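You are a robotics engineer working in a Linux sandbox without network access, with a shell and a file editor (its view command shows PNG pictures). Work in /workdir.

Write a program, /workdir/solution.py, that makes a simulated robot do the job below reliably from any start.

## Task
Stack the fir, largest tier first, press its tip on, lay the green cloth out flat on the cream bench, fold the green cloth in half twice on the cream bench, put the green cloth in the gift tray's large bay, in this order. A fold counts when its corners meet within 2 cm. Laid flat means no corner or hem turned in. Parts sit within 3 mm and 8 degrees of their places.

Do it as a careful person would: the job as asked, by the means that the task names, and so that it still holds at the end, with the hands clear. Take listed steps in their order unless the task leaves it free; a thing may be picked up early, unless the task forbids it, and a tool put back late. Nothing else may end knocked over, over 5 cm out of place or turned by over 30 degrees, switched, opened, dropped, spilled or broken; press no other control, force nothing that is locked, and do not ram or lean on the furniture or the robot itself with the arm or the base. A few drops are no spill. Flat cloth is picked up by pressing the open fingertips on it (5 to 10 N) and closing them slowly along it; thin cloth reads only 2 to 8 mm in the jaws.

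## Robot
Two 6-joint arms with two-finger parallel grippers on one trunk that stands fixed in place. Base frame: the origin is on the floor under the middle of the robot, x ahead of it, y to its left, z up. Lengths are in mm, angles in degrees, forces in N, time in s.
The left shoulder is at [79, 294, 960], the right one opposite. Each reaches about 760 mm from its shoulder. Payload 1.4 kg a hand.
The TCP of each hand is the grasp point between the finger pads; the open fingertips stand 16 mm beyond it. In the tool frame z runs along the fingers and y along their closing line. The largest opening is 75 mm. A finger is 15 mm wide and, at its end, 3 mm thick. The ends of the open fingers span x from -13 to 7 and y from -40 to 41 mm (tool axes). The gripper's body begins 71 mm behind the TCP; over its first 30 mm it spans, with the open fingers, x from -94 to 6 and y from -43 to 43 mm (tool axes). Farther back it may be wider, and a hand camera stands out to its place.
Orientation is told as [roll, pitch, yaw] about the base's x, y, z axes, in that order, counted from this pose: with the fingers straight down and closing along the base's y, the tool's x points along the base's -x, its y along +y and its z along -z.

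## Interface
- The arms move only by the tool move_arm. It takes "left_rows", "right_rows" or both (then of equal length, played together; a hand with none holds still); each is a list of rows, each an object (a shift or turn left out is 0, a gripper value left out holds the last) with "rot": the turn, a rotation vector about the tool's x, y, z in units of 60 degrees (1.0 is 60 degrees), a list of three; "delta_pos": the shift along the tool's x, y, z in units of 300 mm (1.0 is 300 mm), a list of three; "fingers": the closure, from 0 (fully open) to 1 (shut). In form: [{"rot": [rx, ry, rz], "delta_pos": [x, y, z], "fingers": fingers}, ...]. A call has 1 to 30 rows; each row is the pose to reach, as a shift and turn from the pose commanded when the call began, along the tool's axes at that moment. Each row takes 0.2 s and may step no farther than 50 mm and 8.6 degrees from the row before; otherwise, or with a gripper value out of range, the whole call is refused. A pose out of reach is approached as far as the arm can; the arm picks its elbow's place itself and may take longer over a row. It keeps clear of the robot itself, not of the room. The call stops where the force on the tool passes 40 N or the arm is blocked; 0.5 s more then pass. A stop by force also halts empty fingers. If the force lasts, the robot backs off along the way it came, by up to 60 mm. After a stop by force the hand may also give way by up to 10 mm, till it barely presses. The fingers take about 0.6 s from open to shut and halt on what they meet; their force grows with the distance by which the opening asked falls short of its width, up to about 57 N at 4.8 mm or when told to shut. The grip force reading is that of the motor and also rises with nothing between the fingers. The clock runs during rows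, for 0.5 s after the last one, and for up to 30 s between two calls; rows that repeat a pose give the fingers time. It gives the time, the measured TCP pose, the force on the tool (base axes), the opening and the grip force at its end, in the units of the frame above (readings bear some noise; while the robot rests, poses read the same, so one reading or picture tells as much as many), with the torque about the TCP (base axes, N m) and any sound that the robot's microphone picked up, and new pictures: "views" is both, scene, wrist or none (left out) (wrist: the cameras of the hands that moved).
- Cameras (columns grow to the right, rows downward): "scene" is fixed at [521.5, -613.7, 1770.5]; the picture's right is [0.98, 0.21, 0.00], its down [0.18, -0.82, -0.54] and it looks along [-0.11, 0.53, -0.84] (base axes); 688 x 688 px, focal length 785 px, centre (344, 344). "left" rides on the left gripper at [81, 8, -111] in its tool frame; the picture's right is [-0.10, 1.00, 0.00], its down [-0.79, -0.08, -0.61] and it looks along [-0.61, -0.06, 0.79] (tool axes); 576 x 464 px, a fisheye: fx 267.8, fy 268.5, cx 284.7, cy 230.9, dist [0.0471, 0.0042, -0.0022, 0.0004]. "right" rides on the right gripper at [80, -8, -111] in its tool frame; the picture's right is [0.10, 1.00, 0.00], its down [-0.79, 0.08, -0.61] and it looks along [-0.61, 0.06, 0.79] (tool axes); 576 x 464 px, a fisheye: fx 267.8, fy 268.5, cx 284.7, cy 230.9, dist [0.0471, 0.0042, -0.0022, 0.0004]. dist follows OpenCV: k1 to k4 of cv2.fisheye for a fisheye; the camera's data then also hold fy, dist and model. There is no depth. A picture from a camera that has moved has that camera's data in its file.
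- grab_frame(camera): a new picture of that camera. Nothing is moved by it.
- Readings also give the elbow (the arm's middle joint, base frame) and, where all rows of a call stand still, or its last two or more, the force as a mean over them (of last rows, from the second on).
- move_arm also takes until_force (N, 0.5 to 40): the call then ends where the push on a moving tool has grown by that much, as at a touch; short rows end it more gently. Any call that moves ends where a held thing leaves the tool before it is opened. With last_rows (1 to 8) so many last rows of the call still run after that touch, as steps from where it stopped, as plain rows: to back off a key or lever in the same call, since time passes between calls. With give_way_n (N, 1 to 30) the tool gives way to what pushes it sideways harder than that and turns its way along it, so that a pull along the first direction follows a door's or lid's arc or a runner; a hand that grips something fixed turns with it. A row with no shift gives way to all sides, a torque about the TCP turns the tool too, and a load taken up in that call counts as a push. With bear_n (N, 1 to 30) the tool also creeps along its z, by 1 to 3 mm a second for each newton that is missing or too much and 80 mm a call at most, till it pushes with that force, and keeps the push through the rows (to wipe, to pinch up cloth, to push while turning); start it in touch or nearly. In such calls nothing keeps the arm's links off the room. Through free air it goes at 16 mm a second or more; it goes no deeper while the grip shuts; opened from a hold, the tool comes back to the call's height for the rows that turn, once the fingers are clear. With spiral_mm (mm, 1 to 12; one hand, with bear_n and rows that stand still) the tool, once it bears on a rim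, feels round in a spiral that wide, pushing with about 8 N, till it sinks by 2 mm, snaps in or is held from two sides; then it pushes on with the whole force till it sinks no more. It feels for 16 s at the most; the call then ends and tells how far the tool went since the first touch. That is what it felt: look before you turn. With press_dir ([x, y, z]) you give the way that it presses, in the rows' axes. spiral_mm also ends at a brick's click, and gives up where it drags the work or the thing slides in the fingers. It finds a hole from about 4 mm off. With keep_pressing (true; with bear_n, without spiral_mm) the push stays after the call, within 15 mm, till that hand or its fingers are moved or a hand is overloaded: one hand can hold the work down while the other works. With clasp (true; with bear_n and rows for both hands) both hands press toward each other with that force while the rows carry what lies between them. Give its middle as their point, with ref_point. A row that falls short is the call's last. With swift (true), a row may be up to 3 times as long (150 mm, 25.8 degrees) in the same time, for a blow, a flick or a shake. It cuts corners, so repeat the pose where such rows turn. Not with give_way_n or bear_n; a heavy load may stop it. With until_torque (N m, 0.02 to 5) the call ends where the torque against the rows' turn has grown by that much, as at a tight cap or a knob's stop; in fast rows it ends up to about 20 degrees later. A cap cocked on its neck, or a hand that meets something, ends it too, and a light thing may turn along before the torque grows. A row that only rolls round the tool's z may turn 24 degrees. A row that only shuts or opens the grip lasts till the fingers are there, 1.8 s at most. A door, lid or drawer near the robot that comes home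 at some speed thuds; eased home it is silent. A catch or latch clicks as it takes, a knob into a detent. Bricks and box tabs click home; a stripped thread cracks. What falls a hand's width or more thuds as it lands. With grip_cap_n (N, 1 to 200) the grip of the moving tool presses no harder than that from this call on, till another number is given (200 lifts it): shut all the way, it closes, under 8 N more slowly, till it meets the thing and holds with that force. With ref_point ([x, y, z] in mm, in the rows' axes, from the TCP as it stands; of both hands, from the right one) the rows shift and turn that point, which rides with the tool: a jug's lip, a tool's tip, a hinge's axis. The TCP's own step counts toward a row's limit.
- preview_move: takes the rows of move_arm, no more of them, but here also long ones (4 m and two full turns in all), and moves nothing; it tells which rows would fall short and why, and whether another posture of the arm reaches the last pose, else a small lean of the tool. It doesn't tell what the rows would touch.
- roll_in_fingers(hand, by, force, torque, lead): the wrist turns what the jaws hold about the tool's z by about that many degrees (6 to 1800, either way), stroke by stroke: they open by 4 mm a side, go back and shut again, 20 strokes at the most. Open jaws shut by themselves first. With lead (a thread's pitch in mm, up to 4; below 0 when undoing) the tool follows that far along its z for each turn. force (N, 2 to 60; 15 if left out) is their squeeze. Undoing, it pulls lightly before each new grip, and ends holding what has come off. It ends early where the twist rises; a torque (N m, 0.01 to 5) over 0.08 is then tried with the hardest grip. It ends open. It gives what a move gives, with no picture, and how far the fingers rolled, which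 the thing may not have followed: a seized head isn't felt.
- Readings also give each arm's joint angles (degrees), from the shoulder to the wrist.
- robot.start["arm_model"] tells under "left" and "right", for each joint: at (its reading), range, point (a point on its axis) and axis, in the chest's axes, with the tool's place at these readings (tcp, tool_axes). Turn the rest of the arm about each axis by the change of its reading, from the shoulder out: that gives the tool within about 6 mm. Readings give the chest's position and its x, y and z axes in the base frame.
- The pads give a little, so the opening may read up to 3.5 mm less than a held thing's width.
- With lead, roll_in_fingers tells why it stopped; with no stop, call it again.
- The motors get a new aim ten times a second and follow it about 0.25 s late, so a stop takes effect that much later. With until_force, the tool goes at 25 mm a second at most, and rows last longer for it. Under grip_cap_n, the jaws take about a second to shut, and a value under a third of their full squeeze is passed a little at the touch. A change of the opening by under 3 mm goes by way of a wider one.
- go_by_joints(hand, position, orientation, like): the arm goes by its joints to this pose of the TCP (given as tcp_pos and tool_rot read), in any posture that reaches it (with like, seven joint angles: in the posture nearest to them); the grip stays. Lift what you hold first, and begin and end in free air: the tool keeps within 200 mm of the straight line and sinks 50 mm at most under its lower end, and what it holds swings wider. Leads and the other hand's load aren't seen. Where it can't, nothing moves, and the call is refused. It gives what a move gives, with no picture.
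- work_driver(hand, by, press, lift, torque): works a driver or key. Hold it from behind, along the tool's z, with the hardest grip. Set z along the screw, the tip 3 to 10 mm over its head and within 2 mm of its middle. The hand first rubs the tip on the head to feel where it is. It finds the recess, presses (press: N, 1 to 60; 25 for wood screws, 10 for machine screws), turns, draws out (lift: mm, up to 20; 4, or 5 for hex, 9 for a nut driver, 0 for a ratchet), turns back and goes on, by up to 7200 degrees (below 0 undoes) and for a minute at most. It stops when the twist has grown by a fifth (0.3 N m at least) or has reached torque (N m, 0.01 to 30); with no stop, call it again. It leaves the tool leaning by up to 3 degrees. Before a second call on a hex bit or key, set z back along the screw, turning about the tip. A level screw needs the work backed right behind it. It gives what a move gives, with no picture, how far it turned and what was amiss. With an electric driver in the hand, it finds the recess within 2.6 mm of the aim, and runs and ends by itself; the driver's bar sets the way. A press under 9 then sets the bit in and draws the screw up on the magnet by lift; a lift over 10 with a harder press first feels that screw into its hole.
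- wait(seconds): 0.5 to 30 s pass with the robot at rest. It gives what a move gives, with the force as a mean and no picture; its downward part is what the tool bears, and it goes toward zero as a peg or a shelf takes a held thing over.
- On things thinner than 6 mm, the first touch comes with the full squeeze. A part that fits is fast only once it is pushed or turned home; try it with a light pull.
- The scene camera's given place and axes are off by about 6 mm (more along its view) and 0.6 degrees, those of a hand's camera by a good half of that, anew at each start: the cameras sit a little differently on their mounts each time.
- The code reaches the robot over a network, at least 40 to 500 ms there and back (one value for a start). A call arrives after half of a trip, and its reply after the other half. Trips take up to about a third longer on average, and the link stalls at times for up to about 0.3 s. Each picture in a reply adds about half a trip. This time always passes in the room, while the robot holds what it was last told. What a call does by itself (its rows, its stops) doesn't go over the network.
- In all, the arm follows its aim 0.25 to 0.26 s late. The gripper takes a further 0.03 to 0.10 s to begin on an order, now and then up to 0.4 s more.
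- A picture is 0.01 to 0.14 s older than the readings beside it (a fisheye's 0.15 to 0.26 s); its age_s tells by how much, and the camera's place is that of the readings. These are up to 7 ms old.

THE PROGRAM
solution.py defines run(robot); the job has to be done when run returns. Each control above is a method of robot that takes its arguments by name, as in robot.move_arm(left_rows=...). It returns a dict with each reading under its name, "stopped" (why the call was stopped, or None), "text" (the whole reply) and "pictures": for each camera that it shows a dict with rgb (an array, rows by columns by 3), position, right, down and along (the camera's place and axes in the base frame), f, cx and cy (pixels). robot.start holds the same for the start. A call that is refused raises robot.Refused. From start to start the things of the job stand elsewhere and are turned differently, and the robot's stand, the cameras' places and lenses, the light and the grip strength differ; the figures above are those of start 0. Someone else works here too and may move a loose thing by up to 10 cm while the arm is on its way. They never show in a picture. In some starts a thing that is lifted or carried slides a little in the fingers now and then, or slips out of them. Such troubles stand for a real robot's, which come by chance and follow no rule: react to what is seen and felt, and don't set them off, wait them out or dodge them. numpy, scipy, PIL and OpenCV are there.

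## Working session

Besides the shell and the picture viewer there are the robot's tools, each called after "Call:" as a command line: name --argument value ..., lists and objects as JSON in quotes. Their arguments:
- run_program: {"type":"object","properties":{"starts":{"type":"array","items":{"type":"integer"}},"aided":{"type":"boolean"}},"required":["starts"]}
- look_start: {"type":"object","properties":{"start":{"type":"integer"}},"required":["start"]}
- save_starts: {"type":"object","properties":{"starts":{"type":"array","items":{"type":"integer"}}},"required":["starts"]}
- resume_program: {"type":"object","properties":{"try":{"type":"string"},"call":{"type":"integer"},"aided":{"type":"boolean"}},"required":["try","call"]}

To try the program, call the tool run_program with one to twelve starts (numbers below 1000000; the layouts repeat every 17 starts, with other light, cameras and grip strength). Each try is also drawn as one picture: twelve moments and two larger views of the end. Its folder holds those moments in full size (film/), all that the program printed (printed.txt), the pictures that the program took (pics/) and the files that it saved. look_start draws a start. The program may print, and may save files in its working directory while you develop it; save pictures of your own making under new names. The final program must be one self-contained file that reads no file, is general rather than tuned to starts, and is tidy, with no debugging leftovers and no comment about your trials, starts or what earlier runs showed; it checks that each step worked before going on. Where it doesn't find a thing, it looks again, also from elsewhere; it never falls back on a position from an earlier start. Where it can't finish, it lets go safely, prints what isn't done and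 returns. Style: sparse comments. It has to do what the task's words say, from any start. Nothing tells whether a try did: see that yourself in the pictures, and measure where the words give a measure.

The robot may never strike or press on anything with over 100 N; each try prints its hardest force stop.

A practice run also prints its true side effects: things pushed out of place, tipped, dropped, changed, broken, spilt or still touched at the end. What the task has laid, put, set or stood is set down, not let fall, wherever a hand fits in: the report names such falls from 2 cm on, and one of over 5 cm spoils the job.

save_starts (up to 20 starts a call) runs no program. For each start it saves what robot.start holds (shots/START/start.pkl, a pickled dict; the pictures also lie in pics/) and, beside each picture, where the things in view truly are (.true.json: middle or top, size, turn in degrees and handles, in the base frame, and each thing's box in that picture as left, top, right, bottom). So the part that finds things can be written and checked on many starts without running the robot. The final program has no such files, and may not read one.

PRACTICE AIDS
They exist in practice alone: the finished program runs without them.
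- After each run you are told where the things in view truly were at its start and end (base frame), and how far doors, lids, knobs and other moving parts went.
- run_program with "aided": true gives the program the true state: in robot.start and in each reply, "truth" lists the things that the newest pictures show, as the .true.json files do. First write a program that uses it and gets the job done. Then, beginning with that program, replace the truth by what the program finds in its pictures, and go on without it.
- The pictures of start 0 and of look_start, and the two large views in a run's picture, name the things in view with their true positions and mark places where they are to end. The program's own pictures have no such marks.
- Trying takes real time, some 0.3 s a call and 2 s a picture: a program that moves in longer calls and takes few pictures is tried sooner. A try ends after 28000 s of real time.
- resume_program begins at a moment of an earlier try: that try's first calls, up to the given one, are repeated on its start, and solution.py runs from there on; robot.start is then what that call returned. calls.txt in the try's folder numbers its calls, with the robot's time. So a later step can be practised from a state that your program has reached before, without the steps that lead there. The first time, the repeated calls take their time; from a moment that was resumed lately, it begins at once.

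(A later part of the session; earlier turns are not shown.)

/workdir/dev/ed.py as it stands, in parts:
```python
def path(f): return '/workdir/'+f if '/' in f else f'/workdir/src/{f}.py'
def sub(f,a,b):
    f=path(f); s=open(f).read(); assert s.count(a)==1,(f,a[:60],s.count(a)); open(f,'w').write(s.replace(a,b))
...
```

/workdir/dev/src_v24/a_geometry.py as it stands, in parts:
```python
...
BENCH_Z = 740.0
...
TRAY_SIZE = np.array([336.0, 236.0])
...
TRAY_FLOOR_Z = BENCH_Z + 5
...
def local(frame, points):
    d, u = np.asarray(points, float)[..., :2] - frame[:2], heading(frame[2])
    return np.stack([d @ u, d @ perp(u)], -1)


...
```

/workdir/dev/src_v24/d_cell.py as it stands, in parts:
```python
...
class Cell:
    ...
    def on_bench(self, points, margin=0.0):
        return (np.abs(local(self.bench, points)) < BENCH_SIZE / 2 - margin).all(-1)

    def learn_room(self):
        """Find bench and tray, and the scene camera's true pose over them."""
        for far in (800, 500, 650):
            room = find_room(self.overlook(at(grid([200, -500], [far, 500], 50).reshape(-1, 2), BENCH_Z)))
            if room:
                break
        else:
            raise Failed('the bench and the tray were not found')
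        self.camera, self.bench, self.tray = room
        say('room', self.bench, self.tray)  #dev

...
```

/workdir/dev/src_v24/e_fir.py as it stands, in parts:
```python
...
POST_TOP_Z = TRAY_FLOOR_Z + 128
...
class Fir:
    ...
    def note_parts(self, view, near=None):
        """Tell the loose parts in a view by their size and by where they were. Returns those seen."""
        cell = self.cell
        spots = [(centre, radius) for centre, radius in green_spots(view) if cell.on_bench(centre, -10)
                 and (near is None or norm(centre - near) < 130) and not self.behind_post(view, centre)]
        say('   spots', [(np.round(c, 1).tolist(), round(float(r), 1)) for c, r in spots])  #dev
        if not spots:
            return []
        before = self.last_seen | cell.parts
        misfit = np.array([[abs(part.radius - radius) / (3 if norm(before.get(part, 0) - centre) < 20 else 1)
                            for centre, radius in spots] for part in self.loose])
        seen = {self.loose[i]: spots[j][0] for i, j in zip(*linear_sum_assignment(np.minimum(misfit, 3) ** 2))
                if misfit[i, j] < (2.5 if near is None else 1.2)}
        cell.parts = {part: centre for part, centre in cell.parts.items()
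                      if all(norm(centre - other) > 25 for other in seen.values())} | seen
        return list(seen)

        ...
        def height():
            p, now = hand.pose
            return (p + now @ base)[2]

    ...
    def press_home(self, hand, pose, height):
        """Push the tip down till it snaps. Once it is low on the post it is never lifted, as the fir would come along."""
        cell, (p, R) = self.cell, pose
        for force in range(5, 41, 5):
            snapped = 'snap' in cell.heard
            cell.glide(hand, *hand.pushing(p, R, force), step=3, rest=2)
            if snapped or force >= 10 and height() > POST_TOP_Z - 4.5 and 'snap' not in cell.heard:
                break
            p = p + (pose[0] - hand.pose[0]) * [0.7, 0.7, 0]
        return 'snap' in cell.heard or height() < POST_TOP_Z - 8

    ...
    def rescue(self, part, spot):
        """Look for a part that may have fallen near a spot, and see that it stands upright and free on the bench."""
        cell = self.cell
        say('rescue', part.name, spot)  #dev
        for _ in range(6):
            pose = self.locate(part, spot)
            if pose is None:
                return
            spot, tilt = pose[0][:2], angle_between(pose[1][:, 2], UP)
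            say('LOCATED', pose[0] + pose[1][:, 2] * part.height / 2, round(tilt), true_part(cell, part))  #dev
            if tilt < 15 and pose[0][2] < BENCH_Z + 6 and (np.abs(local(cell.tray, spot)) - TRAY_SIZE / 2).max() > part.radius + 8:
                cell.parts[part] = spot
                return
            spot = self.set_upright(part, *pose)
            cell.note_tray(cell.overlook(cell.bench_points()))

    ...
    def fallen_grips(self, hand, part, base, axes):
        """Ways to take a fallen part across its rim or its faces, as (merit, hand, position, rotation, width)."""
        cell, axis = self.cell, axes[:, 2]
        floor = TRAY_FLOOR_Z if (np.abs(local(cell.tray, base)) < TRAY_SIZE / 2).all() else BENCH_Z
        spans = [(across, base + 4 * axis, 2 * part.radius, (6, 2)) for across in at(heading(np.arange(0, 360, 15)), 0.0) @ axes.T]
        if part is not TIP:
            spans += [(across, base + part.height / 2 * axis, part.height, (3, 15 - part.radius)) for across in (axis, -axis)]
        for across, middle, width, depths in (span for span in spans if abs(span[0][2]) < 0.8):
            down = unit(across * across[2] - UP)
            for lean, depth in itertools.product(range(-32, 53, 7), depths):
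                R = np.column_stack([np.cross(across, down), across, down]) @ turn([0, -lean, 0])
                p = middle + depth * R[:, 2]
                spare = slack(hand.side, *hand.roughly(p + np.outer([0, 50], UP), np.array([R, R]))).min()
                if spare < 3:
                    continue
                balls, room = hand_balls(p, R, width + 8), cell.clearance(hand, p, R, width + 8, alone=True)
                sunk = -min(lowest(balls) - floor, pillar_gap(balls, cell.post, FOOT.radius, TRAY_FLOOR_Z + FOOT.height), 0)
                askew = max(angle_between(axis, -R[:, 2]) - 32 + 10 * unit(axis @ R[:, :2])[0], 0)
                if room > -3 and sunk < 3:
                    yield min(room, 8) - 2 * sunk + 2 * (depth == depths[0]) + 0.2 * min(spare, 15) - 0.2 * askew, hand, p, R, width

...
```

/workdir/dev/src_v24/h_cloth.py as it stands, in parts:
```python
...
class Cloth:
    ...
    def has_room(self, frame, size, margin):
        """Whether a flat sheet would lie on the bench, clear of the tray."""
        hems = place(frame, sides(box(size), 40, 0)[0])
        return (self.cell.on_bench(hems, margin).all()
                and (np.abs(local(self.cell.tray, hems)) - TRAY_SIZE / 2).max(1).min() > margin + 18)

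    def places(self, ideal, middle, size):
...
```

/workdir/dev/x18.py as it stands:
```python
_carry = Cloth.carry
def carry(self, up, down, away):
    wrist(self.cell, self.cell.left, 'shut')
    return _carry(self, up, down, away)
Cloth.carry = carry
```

```bash
cd /workdir; python3 - <<'EOF'
import sys; sys.path.insert(0,'dev')
from ed import *
sub('e_fir','''            if snapped or force >= 10 and height() > POST_TOP_Z - 4.5 and 'snap' not in cell.heard:
                break
''','''            blocked = hand.force[2] > 11.5 or force >= 10 and height() > POST_TOP_Z - 4.5
            if snapped or blocked and 'snap' not in cell.heard:
                break
''')
sub('e_fir','''if cell.on_bench(centre, -10)
                 and (near is None''','''if cell.on_bench(centre, -10) and cell.off_tray(centre) > 0
                 and (near is None''')
sub('e_fir','''(np.abs(local(cell.tray, spot)) - TRAY_SIZE / 2).max() > part.radius + 8''','''cell.off_tray(spot) > part.radius + 8''')
sub('e_fir','''TRAY_FLOOR_Z if (np.abs(local(cell.tray, base)) < TRAY_SIZE / 2).all() else BENCH_Z''','''BENCH_Z if cell.off_tray(base) > 0 else TRAY_FLOOR_Z''')
sub('h_cloth','''        return (self.cell.on_bench(hems, margin).all()
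                and (np.abs(local(self.cell.tray, hems)) - TRAY_SIZE / 2).max(1).min() > margin + 18)
''','''        return self.cell.on_bench(hems, margin).all() and self.cell.off_tray(hems).min() > margin + 18
''')
sub('d_cell','''    def learn_room(self):''','''    def off_tray(self, points):
        return (np.abs(local(self.tray, points)) - TRAY_SIZE / 2).max(-1)

    def learn_room(self):''')
EOF
grep -n "TRAY_SIZE" src/*.py; sed -n 286,345p src/e_fir.py; cat dev/room_slab.txt; grep -B12 -A12 "NOTE miss" runs/067_start222/say.txt | cut -c1-150
```

```text
src/a_geometry.py:19:TRAY_SIZE = np.array([336.0, 236.0])
src/b_vision.py:134:    points, normals = sides(box(TRAY_SIZE - 6), step, 10)
src/b_vision.py:157:    points, inward = sides(box(TRAY_SIZE - 1.3), 10, 10)
src/b_vision.py:167:    clear = (np.abs(over) > TRAY_SIZE / 2 + 15).any(1)
src/c_arm.py:97:    outside = np.abs(spots) - TRAY_SIZE / 2
src/d_cell.py:247:        return (np.abs(local(self.tray, points)) - TRAY_SIZE / 2).max(-1)
src/e_fir.py:62:    cells = place(tray, grid(-TRAY_SIZE / 2, TRAY_SIZE / 2, 2.0))
src/e_fir.py:327:        for spot in place(cell.tray, grid([-100, TRAY_SIZE[1] / 2 + 45], [260, TRAY_SIZE[1] / 2 + 200], 20).reshape(-1, 2)):
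        cell, centre = self.cell, self.cell.parts[part]
        others = np.array([[*other, each.radius] for each, other in cell.parts.items() if each is not part] + [[*cell.post, 0]])
        radial = bearing(centre - SHOULDER[hand.side][:2])
        for veer in range(-175, 180, 10):
            way, aim = heading(radial + veer), centre + 4 * heading(radial)
            goal = centre + 35 * way
            room = min(tray_gap(np.array([[*goal, BENCH_Z, 0]]), cell.tray), *norm(others[:, :2] - goal) - others[:, 2]) - part.radius
            if room < 3 or not cell.on_bench(goal, part.radius + 15):
                continue
            for lean in range(0, 76, 5):
                R = attitude(radial, lean) @ turn([0, 0, np.copysign(90, veer)])
                poses = [(at(aim + (s - part.radius) * way, BENCH_Z + z), R) for s, z in ((-20, 45), (-20, 1), (28, 1), (20, 45))]
                if (min(slack(hand.side, *hand.roughly(*pose)) for pose in poses) > 1
                        and all(cell.clearance(hand, *pose, 0, without, alone=True) > 2
                                for pose, without in zip(poses, (None, None, centre, centre)))):
                    far = min(norm(goal - shoulder[:2]) for shoulder in SHOULDER.values())
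                    yield min(room, 30) - np.abs(far - 380) - 0.1 * lean, hand, poses
                    break

    def nudge(self, part):
        """Push a part that cannot be grasped where it stands a little way."""
        cell, centre = self.cell, self.cell.parts[part]
        options = [option for hand in cell.hands for option in self.nudges(hand, part)]
        if not options:
            return
        _, hand, poses = max(options, key=lambda option: option[0])
        say('rake', hand.side, poses[1][0], poses[2][0], round(angle_between(poses[0][1][:, 2], -UP)))  #dev
        cell.warm_up(hand)
        cell.make_way(cell.other(hand))
        cell.travel(hand, *poses[0], 0, views='wrist')
        self.note_parts(cell.glance(hand), centre)
        if norm(cell.parts.get(part, 0) - centre) < 12:
            offset = cell.press({hand: poses[1]}, 2)[hand][0] - poses[1][0]
            cell.glide(hand, poses[2][0] + offset, poses[2][1], step=5, rest=2)
            cell.glide(hand, *poses[3], step=15)

    def free_place(self, hand, part, lean, near):
        """A roomy place beside the tray, and the rotation with which the hand sets a part there."""
        cell, heights = self.cell, (BENCH_Z, BENCH_Z + 45)
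        others = [centre for other, centre in cell.parts.items() if other is not part]
        places = []
        for spot in place(cell.tray, grid([-100, TRAY_SIZE[1] / 2 + 45], [260, TRAY_SIZE[1] / 2 + 200], 20).reshape(-1, 2)):
            room = min([norm(spot - centre) for centre in others] + [110])
            if room > 66 and norm(spot - SHOULDER['right'][:2]) < 545:
                places.append((room - 0.1 * norm(spot - near), spot))
        for _, spot in sorted(places, key=lambda entry: -entry[0]):
            R = self.best_attitude(hand, part, spot, [lean], heights)[1]
            if R is not None and self.best_attitude(cell.right, part, spot, self.THREADING_LEANS[:1], heights, 50)[0] > 16:
                return spot, R
        raise Failed(f'there is no free place for the {part.name}')

    def holds(self, hand, part):
        return -5 < hand.width - 2 * part.radius < 2

    def put_down(self, hand, part, spot, R):
        cell = self.cell
        cell.travel(hand, *self.hold_pose(spot, BENCH_Z + 42, R), step=30)
        kept = self.holds(hand, part)
        if kept:
            cell.press({hand: self.hold_pose(spot, BENCH_Z, R)}, 2.0)
  . 52 r t 98.5 n 3 [240. -153.4 742.8] e [-0.8 0.9 1.2] F [0.7 1.5 3.4] w 64.9 
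  . 53 r t 100.2 n 3 [239.9 -154.7 743. ] e [-0.9 -0.5 1.2] F [0.2 0.1 1.5] w 42.5 
  . 54 r t 101.6 n 4 [238.1 -154.6 787.8] e [-0.4 0.1 -1.9] F [0.9 0.6 -1.4] w 42.5 
  . 55 r t 104.3 n 9 [296.4 -245.3 889.3] e [-0.3 2. -2.3] F [0.3 0.3 -0.8] w 42.5 
   glance right 174 / 191 twist [7.4 -0.7 6.9 -2.6 0.6 1. ] x [0.2 1.3 -1.9 0.4 0.1 -0.1] sd [0.9 0.8 0.6] [0.3 0.4 0.4]
   held [-4.2 0. 3.4] [-0.5 -0.1 0.4] 0.97
   post top [271.2 -283.9] from [270.4 -284. ] 0.3 1.0 -0.3
  . 56 r t 107.1 n 9 [270.9 -285.3 884.7] e [0.1 -0.4 1. ] F [-0.1 0.3 0.6] w 42.5 
   glance right 170 / 183 twist [7.4 -0.1 7. -2.4 0.8 0.9] x [0.2 1.5 -1.6 0.3 0. -0. ] sd [0.9 0.8 0.7] [0.3 0.4 0.5]
   off [-0.1 -0.2]
  . 57 r t 109.1 n 6 [268.1 -288.2 876.7] e [-3.3 -3.9 5.8] F [0.8 1.1 8.8] w 42.5 
  . 58 r t 110.3 n 3 [266.3 -291.4 877. ] e [-5. -6.6 9.9] F [2.5 3.4 14.9] w 42.5 
NOTE miss
  . 59 r t 111.5 n 3 [270.3 -286.4 891.9] e [-0.6 -1.5 0.2] F [0.2 0.4 -2.2] w 42.5 
  . 60 r t 115.7 n 15 [297.6 -246.5 892.6] e [0. 0.6 0.9] F [-0.5 -0.7 0. ] w 42.5 
   glance right 178 / 193 twist [7.5 -0.2 6.1 -2.5 0.7 0.9] x [0.1 0.6 -1.1 0.1 -0. -0.2] sd [0.8 0.7 0.6] [0.3 0.4 0.4]
   held [-4.2 0. 3.4] [-0.6 -0.1 0.4] 0.97
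   post top [270.2 -284.7] from [271.2 -283.9] 0.3 1.0 -0.36
  . 61 r t 118.3 n 9 [271.2 -284.7 884.1] e [1.3 1.1 0.5] F [0.2 0.4 0.6] w 42.5 
   glance right 168 / 183 twist [7.5 0.5 6.1 -2.4 0.8 0.9] x [0.1 1.1 -1.1 0.2 0. -0. ] sd [0.8 0.7 0.6] [0.3 0.4 0.4]
   off [-1.3 -1.5]
  . 62 r t 119.3 n 1 [269.7 -285.5 883.6] e [0.7 1.2 0.4] F [0.8 0.9 -0.3] w 42.5 
   off [0.3 -0.3]
  . 63 r t 121.1 n 6 [269.2 -286. 871.1] e [0.1 0.7 -0.1] F [0.1 -0.1 0.8] w 42.5 
  . 64 r t 122.3 n 3 [269.8 -285. 867.1] e [-0.2 0.8 0.4] F [-0. -0.8 0.7] w 42.5 
```

```bash
cd /workdir; dev/build.sh dev/xlib.py dev/x18.py; cp -r src dev/src_v25; cat dev/room_slab.txt; pgrep -af t43
```

```text
2430 solution.py
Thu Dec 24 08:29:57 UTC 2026
```

Call:
run_program --starts '[228,233,234,235,236,237,238,239,240,241,242,243]' --aided true

```text
start 228: the program ran to its end; ended at 747 s after 313 calls; force stops 0; side effects: none; picture: runs/068_start228/film.png
truly, at the start (base frame, mm): largest fir tier middle [641.0, -30.0, 748.0], turned -56.0 degrees; large fir tier middle [544.0, 17.0, 748.0], turned 99.0 degrees; middle fir tier middle [354.0, -75.0, 748.0], turned 154.0 degrees; small fir tier middle [446.0, 55.0, 748.0], turned 50.0 degrees; smallest fir tier middle [513.0, -57.0, 748.0], turned 66.0 degrees; fir tip middle [325.0, 54.0, 755.0], turned -18.0 degrees; green cloth middle [519.0, 316.0, 742.0], its own corners [[353.0, 448.0, 741.0], [595.0, 290.0, 742.0], [705.0, 203.0, 741.0], [567.0, 345.0, 741.0]], 65% lying open; cream bench top [557.0, 55.0, 740.0], turned -90.0 degrees; gift tray's large bay top [532.0, -240.0, 745.0], turned -90.0 degrees; fir tree foot middle [367.0, -190.0, 809.0], turned -90.0 degrees; gift tray middle [482.0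, -240.0, 755.0], turned -90.0 degrees
truly, at the end (base frame, mm): largest fir tier middle [369.0, -191.0, 787.0], turned -39.0 degrees; large fir tier middle [369.0, -191.0, 804.0], turned 67.0 degrees; middle fir tier middle [368.0, -191.0, 821.0], turned 146.0 degrees; small fir tier middle [368.0, -191.0, 838.0], turned -26.0 degrees; smallest fir tier middle [369.0, -191.0, 855.0], turned 16.0 degrees; fir tip middle [369.0, -191.0, 880.0], turned -66.0 degrees; green cloth middle [535.0, -235.0, 748.0], its own corners [[464.0, -146.0, 746.0], [463.0, -148.0, 746.0], [461.0, -147.0, 747.0], [457.0, -155.0, 749.0]], 27% lying open; cream bench top [557.0, 55.0, 740.0], turned -90.0 degrees; gift tray's large bay top [532.0, -240.0, 745.0], turned -90.0 degrees; fir tree foot middle [369.0, -191.0, 809.0], turned -90.0 degrees; gift tray middle [482.0, -240.0, 755.0], turned -90.0 degrees

start 233: the program ran to its end; ended at 614 s after 277 calls; force stops 0; side effects: none; picture: runs/068_start233/film.png
truly, at the start (base frame, mm): largest fir tier middle [412.0, -43.0, 748.0], turned 80.0 degrees; large fir tier middle [508.0, -81.0, 748.0], turned 107.0 degrees; middle fir tier middle [310.0, -87.0, 748.0], turned -36.0 degrees; small fir tier middle [646.0, -115.0, 748.0], turned -69.0 degrees; smallest fir tier middle [495.0, 1.0, 748.0], turned 158.0 degrees; fir tip middle [341.0, -5.0, 755.0], turned 101.0 degrees; green cloth middle [459.0, 219.0, 742.0], its own corners [[281.0, 335.0, 741.0], [537.0, 201.0, 742.0], [656.0, 125.0, 741.0], [504.0, 253.0, 741.0]], 65% lying open; cream bench top [507.0, 5.0, 740.0], turned -90.0 degrees; gift tray's large bay top [482.0, -290.0, 745.0], turned -90.0 degrees; fir tree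 foot middle [317.0, -240.0, 809.0], turned -90.0 degrees; gift tray middle [432.0, -290.0, 755.0], turned -90.0 degrees
truly, at the end (base frame, mm): largest fir tier middle [317.0, -240.0, 787.0], turned -3.0 degrees; large fir tier middle [317.0, -240.0, 804.0], turned 47.0 degrees; middle fir tier middle [316.0, -240.0, 821.0], turned -83.0 degrees; small fir tier middle [316.0, -240.0, 838.0], turned 177.0 degrees; smallest fir tier middle [316.0, -240.0, 855.0], turned 77.0 degrees; fir tip middle [316.0, -240.0, 879.0], turned 43.0 degrees; green cloth middle [477.0, -288.0, 748.0], its own corners [[405.0, -201.0, 746.0], [404.0, -202.0, 746.0], [401.0, -203.0, 747.0], [397.0, -214.0, 749.0]], 26% lying open; cream bench top [507.0, 5.0, 740.0], turned -90.0 degrees; gift tray's large bay top [482.0, -290.0, 745.0], turned -90.0 degrees; fir tree foot middle [316.0, -240.0, 809.0], turned -90.0 degrees; gift tray middle [432.0, -290.0, 755.0], turned -90.0 degrees

start 234: the program ran to its end; ended at 605 s after 269 calls; force stops 0; side effects: none; picture: runs/068_start234/film.png
truly, at the start (base frame, mm): largest fir tier middle [333.0, -121.0, 748.0], turned -88.0 degrees; large fir tier middle [541.0, -78.0, 748.0], turned 85.0 degrees; middle fir tier middle [263.0, -8.0, 748.0], turned -1.0 degrees; small fir tier middle [352.0, -41.0, 748.0], turned 48.0 degrees; smallest fir tier middle [480.0, 8.0, 748.0], turned 116.0 degrees; fir tip middle [393.0, -120.0, 755.0], turned 9.0 degrees; green cloth middle [378.0, 235.0, 742.0], its own corners [[210.0, 365.0, 741.0], [454.0, 210.0, 742.0], [566.0, 125.0, 741.0], [426.0, 264.0, 741.0]], 65% lying open; cream bench top [457.0, 5.0, 740.0], turned -90.0 degrees; gift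 tray's large bay top [432.0, -290.0, 745.0], turned -90.0 degrees; fir tree foot middle [267.0, -240.0, 809.0], turned -90.0 degrees; gift tray middle [382.0, -290.0, 755.0], turned -90.0 degrees
truly, at the end (base frame, mm): largest fir tier middle [269.0, -241.0, 787.0], turned -165.0 degrees; large fir tier middle [269.0, -241.0, 804.0], turned 50.0 degrees; middle fir tier middle [269.0, -241.0, 821.0], turned -39.0 degrees; small fir tier middle [269.0, -241.0, 838.0], turned 13.0 degrees; smallest fir tier middle [268.0, -241.0, 855.0], turned 36.0 degrees; fir tip middle [268.0, -241.0, 879.0], turned -13.0 degrees; green cloth middle [439.0, -287.0, 748.0], its own corners [[370.0, -194.0, 746.0], [369.0, -196.0, 746.0], [373.0, -196.0, 748.0], [369.0, -203.0, 749.0]], 27% lying open; cream bench top [457.0, 5.0, 740.0], turned -90.0 degrees; gift tray's large bay top [432.0, -290.0, 745.0], turned -90.0 degrees; fir tree foot middle [268.0, -241.0, 809.0], turned -90.0 degrees; gift tray middle [382.0, -290.0, 755.0], turned -90.0 degrees

start 235: the program ran to its end; ended at 627 s after 312 calls; force stops 0; side effects: none; picture: runs/068_start235/film.png
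truly, at the start (base frame, mm): largest fir tier middle [437.0, -62.0, 748.0], turned 166.0 degrees; large fir tier middle [665.0, -67.0, 748.0], turned 126.0 degrees; middle fir tier middle [244.0, -120.0, 748.0], turned 87.0 degrees; small fir tier middle [312.0, -40.0, 748.0], turned 161.0 degrees; smallest fir tier middle [513.0, -63.0, 748.0], turned 153.0 degrees; fir tip middle [573.0, -62.0, 755.0], turned -71.0 degrees; green cloth middle [457.0, 208.0, 742.0], its own corners [[320.0, 371.0, 741.0], [526.0, 168.0, 742.0], [617.0, 61.0, 741.0], [509.0, 228.0, 741.0]], 64% lying open; cream bench top [507.0, 5.0, 740.0], turned -90.0 degrees; gift tray's large bay top [482.0, -290.0, 745.0], turned -90.0 degrees; fir tree foot middle [317.0, -240.0, 809.0], turned -90.0 degrees; gift tray middle [432.0, -290.0, 755.0], turned -90.0 degrees
truly, at the end (base frame, mm): largest fir tier middle [317.0, -239.0, 787.0], turned 116.0 degrees; large fir tier middle [317.0, -239.0, 804.0], turned 76.0 degrees; middle fir tier middle [317.0, -239.0, 821.0], turned 86.0 degrees; small fir tier middle [317.0, -239.0, 838.0], turned 128.0 degrees; smallest fir tier middle [317.0, -240.0, 855.0], turned 77.0 degrees; fir tip middle [317.0, -240.0, 880.0], turned -164.0 degrees; green cloth middle [484.0, -287.0, 748.0], its own corners [[415.0, -196.0, 746.0], [412.0, -198.0, 746.0], [412.0, -199.0, 747.0], [408.0, -206.0, 750.0]], 27% lying open; cream bench top [507.0, 5.0, 740.0], turned -90.0 degrees; gift tray's large bay top [482.0, -290.0, 745.0], turned -90.0 degrees; fir tree foot middle [317.0, -240.0, 809.0], turned -90.0 degrees; gift tray middle [432.0, -290.0, 755.0], turned -90.0 degrees

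start 236: the program ran to its end; ended at 684 s after 312 calls; force stops 0; side effects: none; picture: runs/068_start236/film.png
truly, at the start (base frame, mm): largest fir tier middle [401.0, -59.0, 748.0], turned -110.0 degrees; large fir tier middle [649.0, 43.0, 748.0], turned -144.0 degrees; middle fir tier middle [311.0, -34.0, 748.0], turned 90.0 degrees; small fir tier middle [550.0, 18.0, 748.0], turned -8.0 degrees; smallest fir tier middle [448.0, 33.0, 748.0], turned 122.0 degrees; fir tip middle [616.0, -72.0, 755.0], turned -136.0 degrees; green cloth middle [543.0, 252.0, 742.0], its own corners [[352.0, 344.0, 741.0], [623.0, 245.0, 742.0], [750.0, 185.0, 741.0], [583.0, 292.0, 741.0]], 65% lying open; cream bench top [557.0, 55.0, 740.0], turned -90.0 degrees; gift tray's large bay top [532.0, -240.0, 745.0], turned -90.0 degrees; fir tree foot middle [367.0, -190.0, 809.0], turned -90.0 degrees; gift tray middle [482.0, -240.0, 755.0], turned -90.0 degrees
truly, at the end (base frame, mm): largest fir tier middle [367.0, -190.0, 787.0], turned -106.0 degrees; large fir tier middle [367.0, -190.0, 804.0], turned 152.0 degrees; middle fir tier middle [366.0, -190.0, 821.0], turned 81.0 degrees; small fir tier middle [366.0, -190.0, 838.0], turned 16.0 degrees; smallest fir tier middle [366.0, -190.0, 855.0], turned -70.0 degrees; fir tip middle [367.0, -190.0, 880.0], turned 166.0 degrees; green cloth middle [530.0, -241.0, 748.0], its own corners [[458.0, -152.0, 746.0], [457.0, -153.0, 746.0], [455.0, -155.0, 747.0], [452.0, -163.0, 749.0]], 27% lying open; cream bench top [557.0, 55.0, 740.0], turned -90.0 degrees; gift tray's large bay top [532.0, -240.0, 745.0], turned -90.0 degrees; fir tree foot middle [367.0, -190.0, 809.0], turned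 -90.0 degrees; gift tray middle [482.0, -240.0, 755.0], turned -90.0 degrees

start 237: the program ran to its end; ended at 530 s after 250 calls; force stops 0; side effects: none; picture: runs/068_start237/film.png
truly, at the start (base frame, mm): largest fir tier middle [330.0, -145.0, 748.0], turned 59.0 degrees; large fir tier middle [505.0, -100.0, 748.0], turned -123.0 degrees; middle fir tier middle [244.0, -79.0, 748.0], turned -62.0 degrees; small fir tier middle [335.0, -59.0, 748.0], turned 7.0 degrees; smallest fir tier middle [427.0, -69.0, 748.0], turned -146.0 degrees; fir tip middle [202.0, -183.0, 755.0], turned -64.0 degrees; green cloth middle [446.0, 168.0, 742.0], its own corners [[269.0, 287.0, 741.0], [523.0, 149.0, 742.0], [640.0, 70.0, 741.0], [491.0, 201.0, 741.0]], 64% lying open; cream bench top [457.0, -45.0, 740.0], turned -90.0 degrees; gift tray's large bay top [432.0, -340.0, 745.0], turned -90.0 degrees; fir tree foot middle [267.0, -290.0, 809.0], turned -90.0 degrees; gift tray middle [382.0, -340.0, 755.0], turned -90.0 degrees
truly, at the end (base frame, mm): largest fir tier middle [267.0, -292.0, 787.0], turned 38.0 degrees; large fir tier middle [267.0, -292.0, 804.0], turned 165.0 degrees; middle fir tier middle [267.0, -292.0, 821.0], turned -89.0 degrees; small fir tier middle [267.0, -292.0, 838.0], turned -41.0 degrees; smallest fir tier middle [266.0, -291.0, 855.0], turned 158.0 degrees; fir tip middle [267.0, -291.0, 880.0], turned -40.0 degrees; green cloth middle [439.0, -333.0, 748.0], its own corners [[372.0, -239.0, 746.0], [369.0, -242.0, 746.0], [372.0, -242.0, 748.0], [367.0, -248.0, 749.0]], 26% lying open; cream bench top [457.0, -45.0, 740.0], turned -90.0 degrees; gift tray's large bay top [432.0,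 -340.0, 745.0], turned -90.0 degrees; fir tree foot middle [267.0, -291.0, 809.0], turned -90.0 degrees; gift tray middle [382.0, -340.0, 755.0], turned -90.0 degrees

start 238: the program ran to its end; ended at 796 s after 388 calls; force stops 0; side effects: none; picture: runs/068_start238/film.png
truly, at the start (base frame, mm): largest fir tier middle [271.0, 13.0, 748.0], turned 148.0 degrees; large fir tier middle [526.0, -23.0, 748.0], turned -95.0 degrees; middle fir tier middle [359.0, 57.0, 748.0], turned -61.0 degrees; small fir tier middle [607.0, -57.0, 748.0], turned -74.0 degrees; smallest fir tier middle [395.0, -84.0, 748.0], turned -167.0 degrees; fir tip middle [454.0, -74.0, 755.0], turned 111.0 degrees; green cloth middle [484.0, 314.0, 742.0], its own corners [[339.0, 469.0, 741.0], [555.0, 278.0, 742.0], [652.0, 175.0, 741.0], [537.0, 334.0, 741.0]], 65% lying open; cream bench top [507.0, 55.0, 740.0], turned -90.0 degrees; gift tray's large bay top [482.0, -240.0, 745.0], turned -90.0 degrees; fir tree foot middle [317.0, -190.0, 809.0], turned -90.0 degrees; gift tray middle [432.0, -240.0, 755.0], turned -90.0 degrees
truly, at the end (base frame, mm): largest fir tier middle [315.0, -202.0, 787.0], turned 103.0 degrees; large fir tier middle [315.0, -202.0, 804.0], turned -152.0 degrees; middle fir tier middle [315.0, -202.0, 821.0], turned -128.0 degrees; small fir tier middle [315.0, -202.0, 838.0], turned -133.0 degrees; smallest fir tier middle [315.0, -202.0, 855.0], turned 160.0 degrees; fir tip middle [315.0, -201.0, 880.0], turned 84.0 degrees; green cloth middle [488.0, -240.0, 748.0], its own corners [[421.0, -145.0, 746.0], [419.0, -148.0, 746.0], [424.0, -147.0, 748.0], [421.0, -153.0, 749.0]], 27% lying open; cream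 bench top [507.0, 55.0, 740.0], turned -90.0 degrees; gift tray's large bay top [482.0, -241.0, 745.0], turned -90.0 degrees; fir tree foot middle [315.0, -202.0, 809.0], turned -89.0 degrees; gift tray middle [432.0, -241.0, 755.0], turned -90.0 degrees

start 239: the program ran to its end; ended at 659 s after 300 calls; force stops 0; side effects: none; picture: runs/068_start239/film.png
truly, at the start (base frame, mm): largest fir tier middle [375.0, -70.0, 748.0], turned -91.0 degrees; large fir tier middle [572.0, -104.0, 748.0], turned 12.0 degrees; middle fir tier middle [238.0, -157.0, 748.0], turned -81.0 degrees; small fir tier middle [218.0, -70.0, 748.0], turned -119.0 degrees; smallest fir tier middle [432.0, -144.0, 748.0], turned -145.0 degrees; fir tip middle [357.0, -156.0, 755.0], turned 7.0 degrees; green cloth middle [472.0, 143.0, 742.0], its own corners [[288.0, 251.0, 741.0], [550.0, 129.0, 742.0], [672.0, 55.0, 741.0], [516.0, 178.0, 741.0]], 65% lying open; cream bench top [457.0, -45.0, 740.0], turned -90.0 degrees; gift tray's large bay top [432.0, -340.0, 745.0], turned -90.0 degrees; fir tree foot middle [267.0, -290.0, 809.0], turned -90.0 degrees; gift tray middle [382.0, -340.0, 755.0], turned -90.0 degrees
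truly, at the end (base frame, mm): largest fir tier middle [265.0, -294.0, 787.0], turned -139.0 degrees; large fir tier middle [265.0, -294.0, 804.0], turned -64.0 degrees; middle fir tier middle [264.0, -294.0, 821.0], turned -78.0 degrees; small fir tier middle [264.0, -294.0, 838.0], turned -112.0 degrees; smallest fir tier middle [264.0, -294.0, 855.0], turned 176.0 degrees; fir tip middle [264.0, -294.0, 880.0], turned -16.0 degrees; green cloth middle [440.0, -340.0, 748.0], its own corners [[372.0, -246.0, 746.0], [370.0, -250.0, 746.0], [373.0, -249.0, 748.0], [370.0, -257.0, 754.0]], 26% lying open; cream bench top [457.0, -45.0, 740.0], turned -90.0 degrees; gift tray's large bay top [432.0, -340.0, 745.0], turned -90.0 degrees; fir tree foot middle [264.0, -294.0, 809.0], turned -89.0 degrees; gift tray middle [382.0, -340.0, 755.0], turned -90.0 degrees

start 240: the program ran to its end; ended at 598 s after 276 calls; force stops 0; side effects: none; picture: runs/068_start240/film.png
truly, at the start (base frame, mm): largest fir tier middle [478.0, -87.0, 748.0], turned 127.0 degrees; large fir tier middle [691.0, -71.0, 748.0], turned -129.0 degrees; middle fir tier middle [393.0, -137.0, 748.0], turned 168.0 degrees; small fir tier middle [556.0, -177.0, 748.0], turned -100.0 degrees; smallest fir tier middle [566.0, -78.0, 748.0], turned 65.0 degrees; fir tip middle [331.0, -121.0, 755.0], turned -26.0 degrees; green cloth middle [519.0, 178.0, 742.0], its own corners [[338.0, 290.0, 741.0], [597.0, 162.0, 742.0], [717.0, 88.0, 741.0], [563.0, 213.0, 741.0]], 65% lying open; cream bench top [557.0, -45.0, 740.0], turned -90.0 degrees; gift tray's large bay top [532.0, -340.0, 745.0], turned -90.0 degrees; fir tree foot middle [367.0, -290.0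, 809.0], turned -90.0 degrees; gift tray middle [482.0, -340.0, 755.0], turned -90.0 degrees
truly, at the end (base frame, mm): largest fir tier middle [367.0, -292.0, 787.0], turned 71.0 degrees; large fir tier middle [367.0, -292.0, 804.0], turned 168.0 degrees; middle fir tier middle [367.0, -292.0, 821.0], turned -127.0 degrees; small fir tier middle [367.0, -292.0, 838.0], turned -162.0 degrees; smallest fir tier middle [367.0, -292.0, 855.0], turned -9.0 degrees; fir tip middle [367.0, -292.0, 879.0], turned -49.0 degrees; green cloth middle [537.0, -333.0, 748.0], its own corners [[467.0, -240.0, 746.0], [467.0, -242.0, 747.0], [471.0, -243.0, 748.0], [467.0, -249.0, 749.0]], 27% lying open; cream bench top [557.0, -45.0, 740.0], turned -90.0 degrees; gift tray's large bay top [532.0, -340.0, 745.0], turned -90.0 degrees; fir tree foot middle [367.0, -292.0, 809.0], turned -89.0 degrees; gift tray middle [482.0, -340.0, 755.0], turned -90.0 degrees

start 241: the program ran to its end; ended at 648 s after 291 calls; force stops 0; side effects: none; picture: runs/068_start241/film.png
truly, at the start (base frame, mm): largest fir tier middle [432.0, -137.0, 748.0], turned -89.0 degrees; large fir tier middle [564.0, -148.0, 748.0], turned -126.0 degrees; middle fir tier middle [327.0, -132.0, 748.0], turned 52.0 degrees; small fir tier middle [583.0, -225.0, 748.0], turned -55.0 degrees; smallest fir tier middle [685.0, -131.0, 748.0], turned 111.0 degrees; fir tip middle [463.0, -201.0, 755.0], turned -3.0 degrees; green cloth middle [538.0, 130.0, 742.0], its own corners [[334.0, 189.0, 741.0], [617.0, 135.0, 742.0], [753.0, 97.0, 741.0], [573.0, 173.0, 741.0]], 65% lying open; cream bench top [557.0, -95.0, 740.0], turned -90.0 degrees; gift tray's large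 bay top [532.0, -390.0, 745.0], turned -90.0 degrees; fir tree foot middle [367.0, -340.0, 809.0], turned -90.0 degrees; gift tray middle [482.0, -390.0, 755.0], turned -90.0 degrees
truly, at the end (base frame, mm): largest fir tier middle [366.0, -338.0, 787.0], turned -120.0 degrees; large fir tier middle [367.0, -338.0, 804.0], turned 171.0 degrees; middle fir tier middle [366.0, -339.0, 821.0], turned 22.0 degrees; small fir tier middle [366.0, -338.0, 838.0], turned -108.0 degrees; smallest fir tier middle [367.0, -339.0, 855.0], turned 30.0 degrees; fir tip middle [367.0, -339.0, 879.0], turned -1.0 degrees; green cloth middle [547.0, -393.0, 748.0], its own corners [[490.0, -289.0, 746.0], [490.0, -292.0, 747.0], [494.0, -294.0, 748.0], [482.0, -310.0, 754.0]], 27% lying open; cream bench top [557.0, -95.0, 740.0], turned -90.0 degrees; gift tray's large bay top [532.0, -390.0, 745.0], turned -90.0 degrees; fir tree foot middle [367.0, -339.0, 809.0], turned -90.0 degrees; gift tray middle [482.0, -390.0, 755.0], turned -90.0 degrees

start 242: the program ran to its end; ended at 572 s after 276 calls; force stops 0; side effects: none; picture: runs/068_start242/film.png
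truly, at the start (base frame, mm): largest fir tier middle [334.0, -164.0, 748.0], turned -70.0 degrees; large fir tier middle [597.0, -58.0, 748.0], turned 154.0 degrees; middle fir tier middle [245.0, -145.0, 748.0], turned 63.0 degrees; small fir tier middle [486.0, -80.0, 748.0], turned 93.0 degrees; smallest fir tier middle [414.0, -61.0, 748.0], turned -105.0 degrees; fir tip middle [256.0, -76.0, 755.0], turned 159.0 degrees; green cloth middle [432.0, 202.0, 742.0], its own corners [[277.0, 347.0, 741.0], [506.0, 171.0, 742.0], [609.0, 76.0, 741.0], [483.0, 227.0, 741.0]], 65% lying open; cream bench top [457.0, -45.0, 740.0], turned -90.0 degrees; gift tray's large bay top [432.0, -340.0, 745.0], turned -90.0 degrees; fir tree foot middle [267.0, -290.0, 809.0], turned -90.0 degrees; gift tray middle [382.0, -340.0, 755.0], turned -90.0 degrees
truly, at the end (base frame, mm): largest fir tier middle [266.0, -290.0, 787.0], turned -104.0 degrees; large fir tier middle [266.0, -290.0, 804.0], turned 104.0 degrees; middle fir tier middle [266.0, -291.0, 821.0], turned 38.0 degrees; small fir tier middle [266.0, -290.0, 838.0], turned 18.0 degrees; smallest fir tier middle [266.0, -290.0, 855.0], turned -167.0 degrees; fir tip middle [267.0, -291.0, 880.0], turned 127.0 degrees; green cloth middle [446.0, -331.0, 748.0], its own corners [[378.0, -239.0, 746.0], [377.0, -240.0, 746.0], [380.0, -241.0, 749.0], [376.0, -245.0, 750.0]], 27% lying open; cream bench top [457.0, -45.0, 740.0], turned -90.0 degrees; gift tray's large bay top [432.0, -340.0, 745.0], turned -90.0 degrees; fir tree foot middle [266.0, -290.0, 809.0], turned -90.0 degrees; gift tray middle [382.0, -340.0, 755.0], turned -90.0 degrees

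start 243: the program ran to its end; ended at 630 s after 258 calls; force stops 0; side effects: none; picture: runs/068_start243/film.png
truly, at the start (base frame, mm): largest fir tier middle [279.0, -166.0, 748.0], turned -103.0 degrees; large fir tier middle [584.0, -195.0, 748.0], turned -146.0 degrees; middle fir tier middle [373.0, -122.0, 748.0], turned 84.0 degrees; small fir tier middle [365.0, -205.0, 748.0], turned 163.0 degrees; smallest fir tier middle [511.0, -167.0, 748.0], turned 164.0 degrees; fir tip middle [296.0, -99.0, 755.0], turned 82.0 degrees; green cloth middle [413.0, 158.0, 742.0], its own corners [[284.0, 326.0, 741.0], [481.0, 115.0, 742.0], [568.0, 4.0, 741.0], [464.0, 179.0, 741.0]], 64% lying open; cream bench top [457.0, -95.0, 740.0], turned -90.0 degrees; gift tray's large bay top [432.0, -390.0, 745.0], turned -90.0 degrees; fir tree foot middle [267.0, -340.0, 809.0], turned -90.0 degrees; gift tray middle [382.0, -390.0, 755.0], turned -90.0 degrees
truly, at the end (base frame, mm): largest fir tier middle [268.0, -341.0, 787.0], turned -145.0 degrees; large fir tier middle [267.0, -341.0, 804.0], turned 131.0 degrees; middle fir tier middle [268.0, -341.0, 821.0], turned 44.0 degrees; small fir tier middle [268.0, -341.0, 838.0], turned 134.0 degrees; smallest fir tier middle [267.0, -341.0, 855.0], turned 96.0 degrees; fir tip middle [267.0, -341.0, 879.0], turned 30.0 degrees; green cloth middle [441.0, -388.0, 748.0], its own corners [[376.0, -292.0, 746.0], [374.0, -295.0, 746.0], [377.0, -297.0, 749.0], [372.0, -302.0, 749.0]], 27% lying open; cream bench top [457.0, -95.0, 740.0], turned -90.0 degrees; gift tray's large bay top [432.0, -390.0, 745.0], turned -90.0 degrees; fir tree foot middle [267.0, -341.0, 809.0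], turned -89.0 degrees; gift tray middle [382.0, -390.0, 755.0], turned -90.0 degrees
```

```bash
cd /workdir; python3 dev/rep.py 68 260; cat dev/room_slab.txt; sed -n '/STEP g/,$p' runs/068_start241/say.txt | grep -v "glance\|hidden\|shows\|lags" | tail -52 | cut -c1-150; cd dev;  python3 stage.py 68 330 4 dfgp 241 233
```

```text
228 |b [0.65] |d S [0.64] S [0.64] [0.96 z13] |d S [0.88] [1.0 z13] |f w1.8/1.8 [3,6] chk-2+3,4 |g [3,5] [4,4] w2.0 <9> chk+1+2,6 |p <12> w2.0 <11> chk+0+0,6
233 |b [0.65] |d S [0.65] [0.96 z15] |d S [0.93] [1.0 z8] |f w2.0/1.8 [2,4] chk-1+2,4 |g [3,4] [2,2] w2.2 <10> chk+3+2,7 |p <12> w2.0 <15> chk+3-1,9
234 |b [0.65] |d S [0.65] [0.93] |d S [0.93] [1.0 z15] |f w1.8/1.8 [1,5] chk-2+3,2 |g [2,4] [3,4] w2.1 <7> chk+2+2,5 |p <8> w2.8 <9> chk+1-1,7
235 |b [0.65] |d S [0.66] [0.95] |d S [0.93] [1.0 z15] |f w2.0/1.7 [2,3] chk-1+2,2 |g [2,3] w2.0 <8> chk+3+2,8 |p <10> w2.3 <12> chk+0-1,7
236 |b [0.65] |d S [0.63] S [0.64] [0.95] |d S [0.9] [1.0 z3] |f w1.8/1.8 [1,3] chk+0+5,3 |g [2,3] w2.1 <10> chk+1+1,7 |p <13> <14> w2.1 <13> chk+0+0,6
237 |b [0.64] |d S [0.66] [0.95] |d S [0.94] [1.0 z11] |f w1.9/1.9 [3,5] chk+0+4,2 |g [3,5] [3,3] w1.9 <8> chk+1+0,7 |p <9> <8> w1.9 <10> chk+1+0,7
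238 |b miss miss miss miss miss miss miss miss miss [0.65] |d S [0.66] [0.96 z13] |d S [0.92] S [0.94] [1.0 z3] |f w1.8/2.0 [2,4] chk-1+4,5 |g [3,4] [2,2] w2.0 <7> chk+1+1,6 |p <8> <7> w3.0 <8> chk+0+0,6
239 |b miss miss miss [0.65] |d S [0.66] [0.94] |d S [0.94] [1.0 z14] |f w2.0/1.8 [3,5] chk-1+5,2 |g [4,5] [4,3] w2.0 <9> chk+1+0,6 |p <11> <10> w2.0 <11> chk+0+0,6
240 |b [0.65] |d S [0.67] [0.95] |d S [0.9] [1.0 z2] |f w1.7/2.0 [3,5] chk-1+4,4 |g [3,5] [4,5] w2.0 <6> chk+1+0,5 |p <7> <8> w2.4 <9> chk+1+0,7
241 |b [0.65] |d S [0.65] [0.96 z12] |d S [0.87] [1.0 z4] |f w2.2/1.9 [3,6] chk-1+3,4 |g [4,7] [4,3] w2.2 <14> chk+0+1,5 |p <14> <33> w3.4 <22> chk+4+1,8
242 |b [0.65] |d S [0.65] [0.95] |d S [0.92] [1.0 z6] |f w1.8/1.8 [1,4] chk-1+2,4 |g [1,4] [1,2] w2.1 <6> chk+2+2,5 |p <7> w2.0 <6> chk+3-1,6
243 |b [0.64] |d [0.95] |d S [0.9] [1.0 z4] |f w1.9/1.9 [1,3] chk-2+1,4 |g [1,2] w2.2 <5> chk+1+2,5 |p <6> w2.9 <11> chk+2+0,5
none [(10, 'shot', None), (168, 'run', "KeyError('left_tool_rot')"), (2022, 'shot', None), (2029, 'shot', None), (2033, 'shot', None), (2044, 'shot', None), (2056, 'shot', None), (2074, 'shot', None)] 8
mean [-0.4  0.1 -0.  -2.6 -2.3  0.1 -1.5 -1.5  4.6] 
sd [0.8 0.4 0.  8.2 7.2 0.4 2.5 6.8 5.6] 1067.9741079807281
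  . 259 l t 557.8 n 8 [522.2 42.7 743.8] e [-2.2 -5.5 4.1] F [-4.5 1.4 6.3] w 0.0 
  . 260 l t 560.2 n 8 [577.6 64.3 742.8] e [-0.2 -8.7 6.6] F [-2.7 -0.2 5. ] w 0.0 
  . 261 l t 562.5 n 8 [624.2 114.9 743.5] e [6.2 -7.8 7.5] F [-1.2 -0.9 4.2] w 0.0 
  . 262 l t 564.5 n 6 [642.3 140.9 743.9] e [9.1 -9.1 8.6] F [0.1 -1.1 4. ] w 0.0 
  . 263 l t 566.1 n 4 [641.9 140.7 787.4] e [-0.4 -0.2 -2.6] F [-4.1 1.5 0.7] w 0.0 
  . 264 l t 569.1 n 11 [405.2 231.6 947.2] e [1.3 -0.5 -0.4] F [0.9 -0.1 -0.2] w 75.0 
SHEET [574.2 107.9 175.8] [6] [182. 149. 182. 145.] area 0.958
TRUE [[673, 171, 741], [669, 172, 742], [669, 170, 743], [659, 173, 751]] 0.27 763.0
NOTE bay560
nose [482. 94.6 -4.2] 467.89151043274336 46.00010528874454
swing [574.2 107.9 -4.2] [518.1 31.7 90.1] [-48.7 45.4] -1 ['left']
  . 265 l t 574.4 n 17 [530.8 155. 781.9] e [-1.1 0. -0.1] F [-3.3 1.1 0. ] w 0.0 
  . 266 l t 576.4 n 5 [531.9 154. 750.2] e [-0.1 -0.9 1.2] F [-0.2 0.2 0.9] w 0.0 
  . 267 l t 578.1 n 5 [531.3 155.4 742.3] e [0.7 -0.9 3.9] F [-0.1 0.3 6.2] w 0.0 
  . 268 l t 580.5 n 8 [483.9 118.8 742.1] e [6.6 1.4 3.9] F [3.5 0.7 7.5] w 0.0 
  . 269 l t 582.9 n 8 [458.6 61.3 742.5] e [1.4 1.5 4.1] F [0.4 2. 5.7] w 0.0 
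  . 270 l t 585.2 n 8 [459. -5.6 743.1] e [-1.4 -0.4 3.9] F [0.1 1.6 7.5] w 0.0 
  . 271 l t 586.9 n 4 [471.2 -18.1 742.9] e [-4.2 -1.9 4.3] F [-1.6 2.1 7.8] w 0.0 
  . 272 l t 588.5 n 4 [470.9 -18.8 786.5] e [-0.3 -0.7 -3.5] F [2.3 -1.2 -0.7] w 0.0 
  . 273 l t 591.3 n 10 [370.8 182.1 945.4] e [2.2 0.6 -2.2] F [0.5 0.3 -0.2] w 75.0 
SHEET [524.4 18.5 64.6] [5] [187. 153. 185. 148.] area 1.011
TRUE [[502, 134, 741], [499, 131, 742], [501, 130, 743], [479, 110, 748]] 0.28 760.0
NOTE bay505
nose [502.6 -74.1 64.6] 299.177777394139 25.559204429477592
swing [524.4 18.5 64.6] [538.1 51.7 90.1] [66.5 -48.7] -12 ['left']
  . 274 l t 595.3 n 11 [596.6 56.4 778.1] e [-0.3 -1.3 -2.9] F [0.5 -0.2 -0.1] w 0.0 
  . 275 l t 597.4 n 5 [597. 57.3 747.8] e [0.1 -0.4 -0.2] F [0. -0.1 0.9] w 0.0 
  . 276 l t 599.4 n 6 [596.6 57.5 741. ] e [6.8 -6.1 8.4] F [-2.9 1.2 7.4] w 0.0 
  . 277 l t 601.7 n 8 [591.7 115.6 742.2] e [13.2 -13.1 9.9] F [4.2 -2.8 4.8] w 0.0 
  . 278 l t 603.3 n 4 [590.3 116.5 786.4] e [-1.4 0.9 -3.6] F [-2.8 0.7 -0.7] w 0.0 
  . 279 l t 606.2 n 10 [381.8 195.5 945. ] e [0.7 1.8 -2.6] F [0.4 -0.2 -0.2] w 74.4 
SHEET [538.1 51.8 86. ] [7] [189. 149. 187. 151.] area 1.02
TRUE [[476, 151, 741], [475, 147, 741], [477, 146, 743], [462, 121, 748]] 0.27 762.0
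NOTE bay524
nose [551.5 -43.5 86. ] 329.73581362794783 -23.32114317755988
  . 280 l t 609.2 n 8 [255.2 389.8 984.7] e [0.4 -1. -0.3] F [1.3 -0.4 0.6] w 74.4 
  . 281 r t 612.7 n 13 [551.5 -46.4 809.9] e [0.3 0.2 2.6] F [-2.8 -0.2 0.6] w 54.9 
  . 282 r t 614.7 n 5 [551.5 -47.4 775. ] e [0.3 -0.8 0.7] F [-2.7 -0.4 1.1] w 54.9 
  . 283 r t 616.5 n 5 [551.2 -47.2 766.5] e [0. 0.4 3.8] F [-3.1 -1.4 3.4] w 54.9 
  . 284 r t 621.8 n 23 [553.9 -17.8 784.9] e [0.6 -0.3 0.7] F [-1.5 -0.5 1.2] w 54.9 
  . 285 r t 625.4 n 14 [553.4 -25.3 758.9] e [0.7 0.3 1. ] F [-1.8 0. 1.4] w 3.4 
PINCH [3.4]
  . 287 r t 632.7 n 42 [551. -346.9 787.9] e [-1.4 1.4 -0.2] F [4.4 -1.4 -0.8] w 3.4 
  . 288 r t 635.9 n 42 [550.9 -450.1 764.5] e [-1.6 5.8 1.5] F [4. -1.4 0.8] w 3.4 
  . 289 r t 639.0 n 12 [528.4 -485.5 839.5] e [-0.2 0.5 -0.5] F [5.3 -3.5 0.3] w 23.9 
  . 290 r t 642.9 n 15 [403.8 -296.9 949.1] e [-0.1 0. 0.6] F [2.4 0.9 -0.2] w 74.4 
SHEET [546.2 -377.6 81.3] [8] [188. 153. 189. 146.] area 1.006
TRUE [[486, -272, 746], [486, -275, 747], [490, -277, 748], [478, -293, 754]] 0.27 763.0
NOTE bay108
NOTE chk+4+1,8
  . 291 r t 647.5 n 16 [255.1 -390.4 984.9] e [0.3 0.5 -0.2] F [-0.1 -0.5 0.6] w 74.4 
cpu 48.452290289
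```

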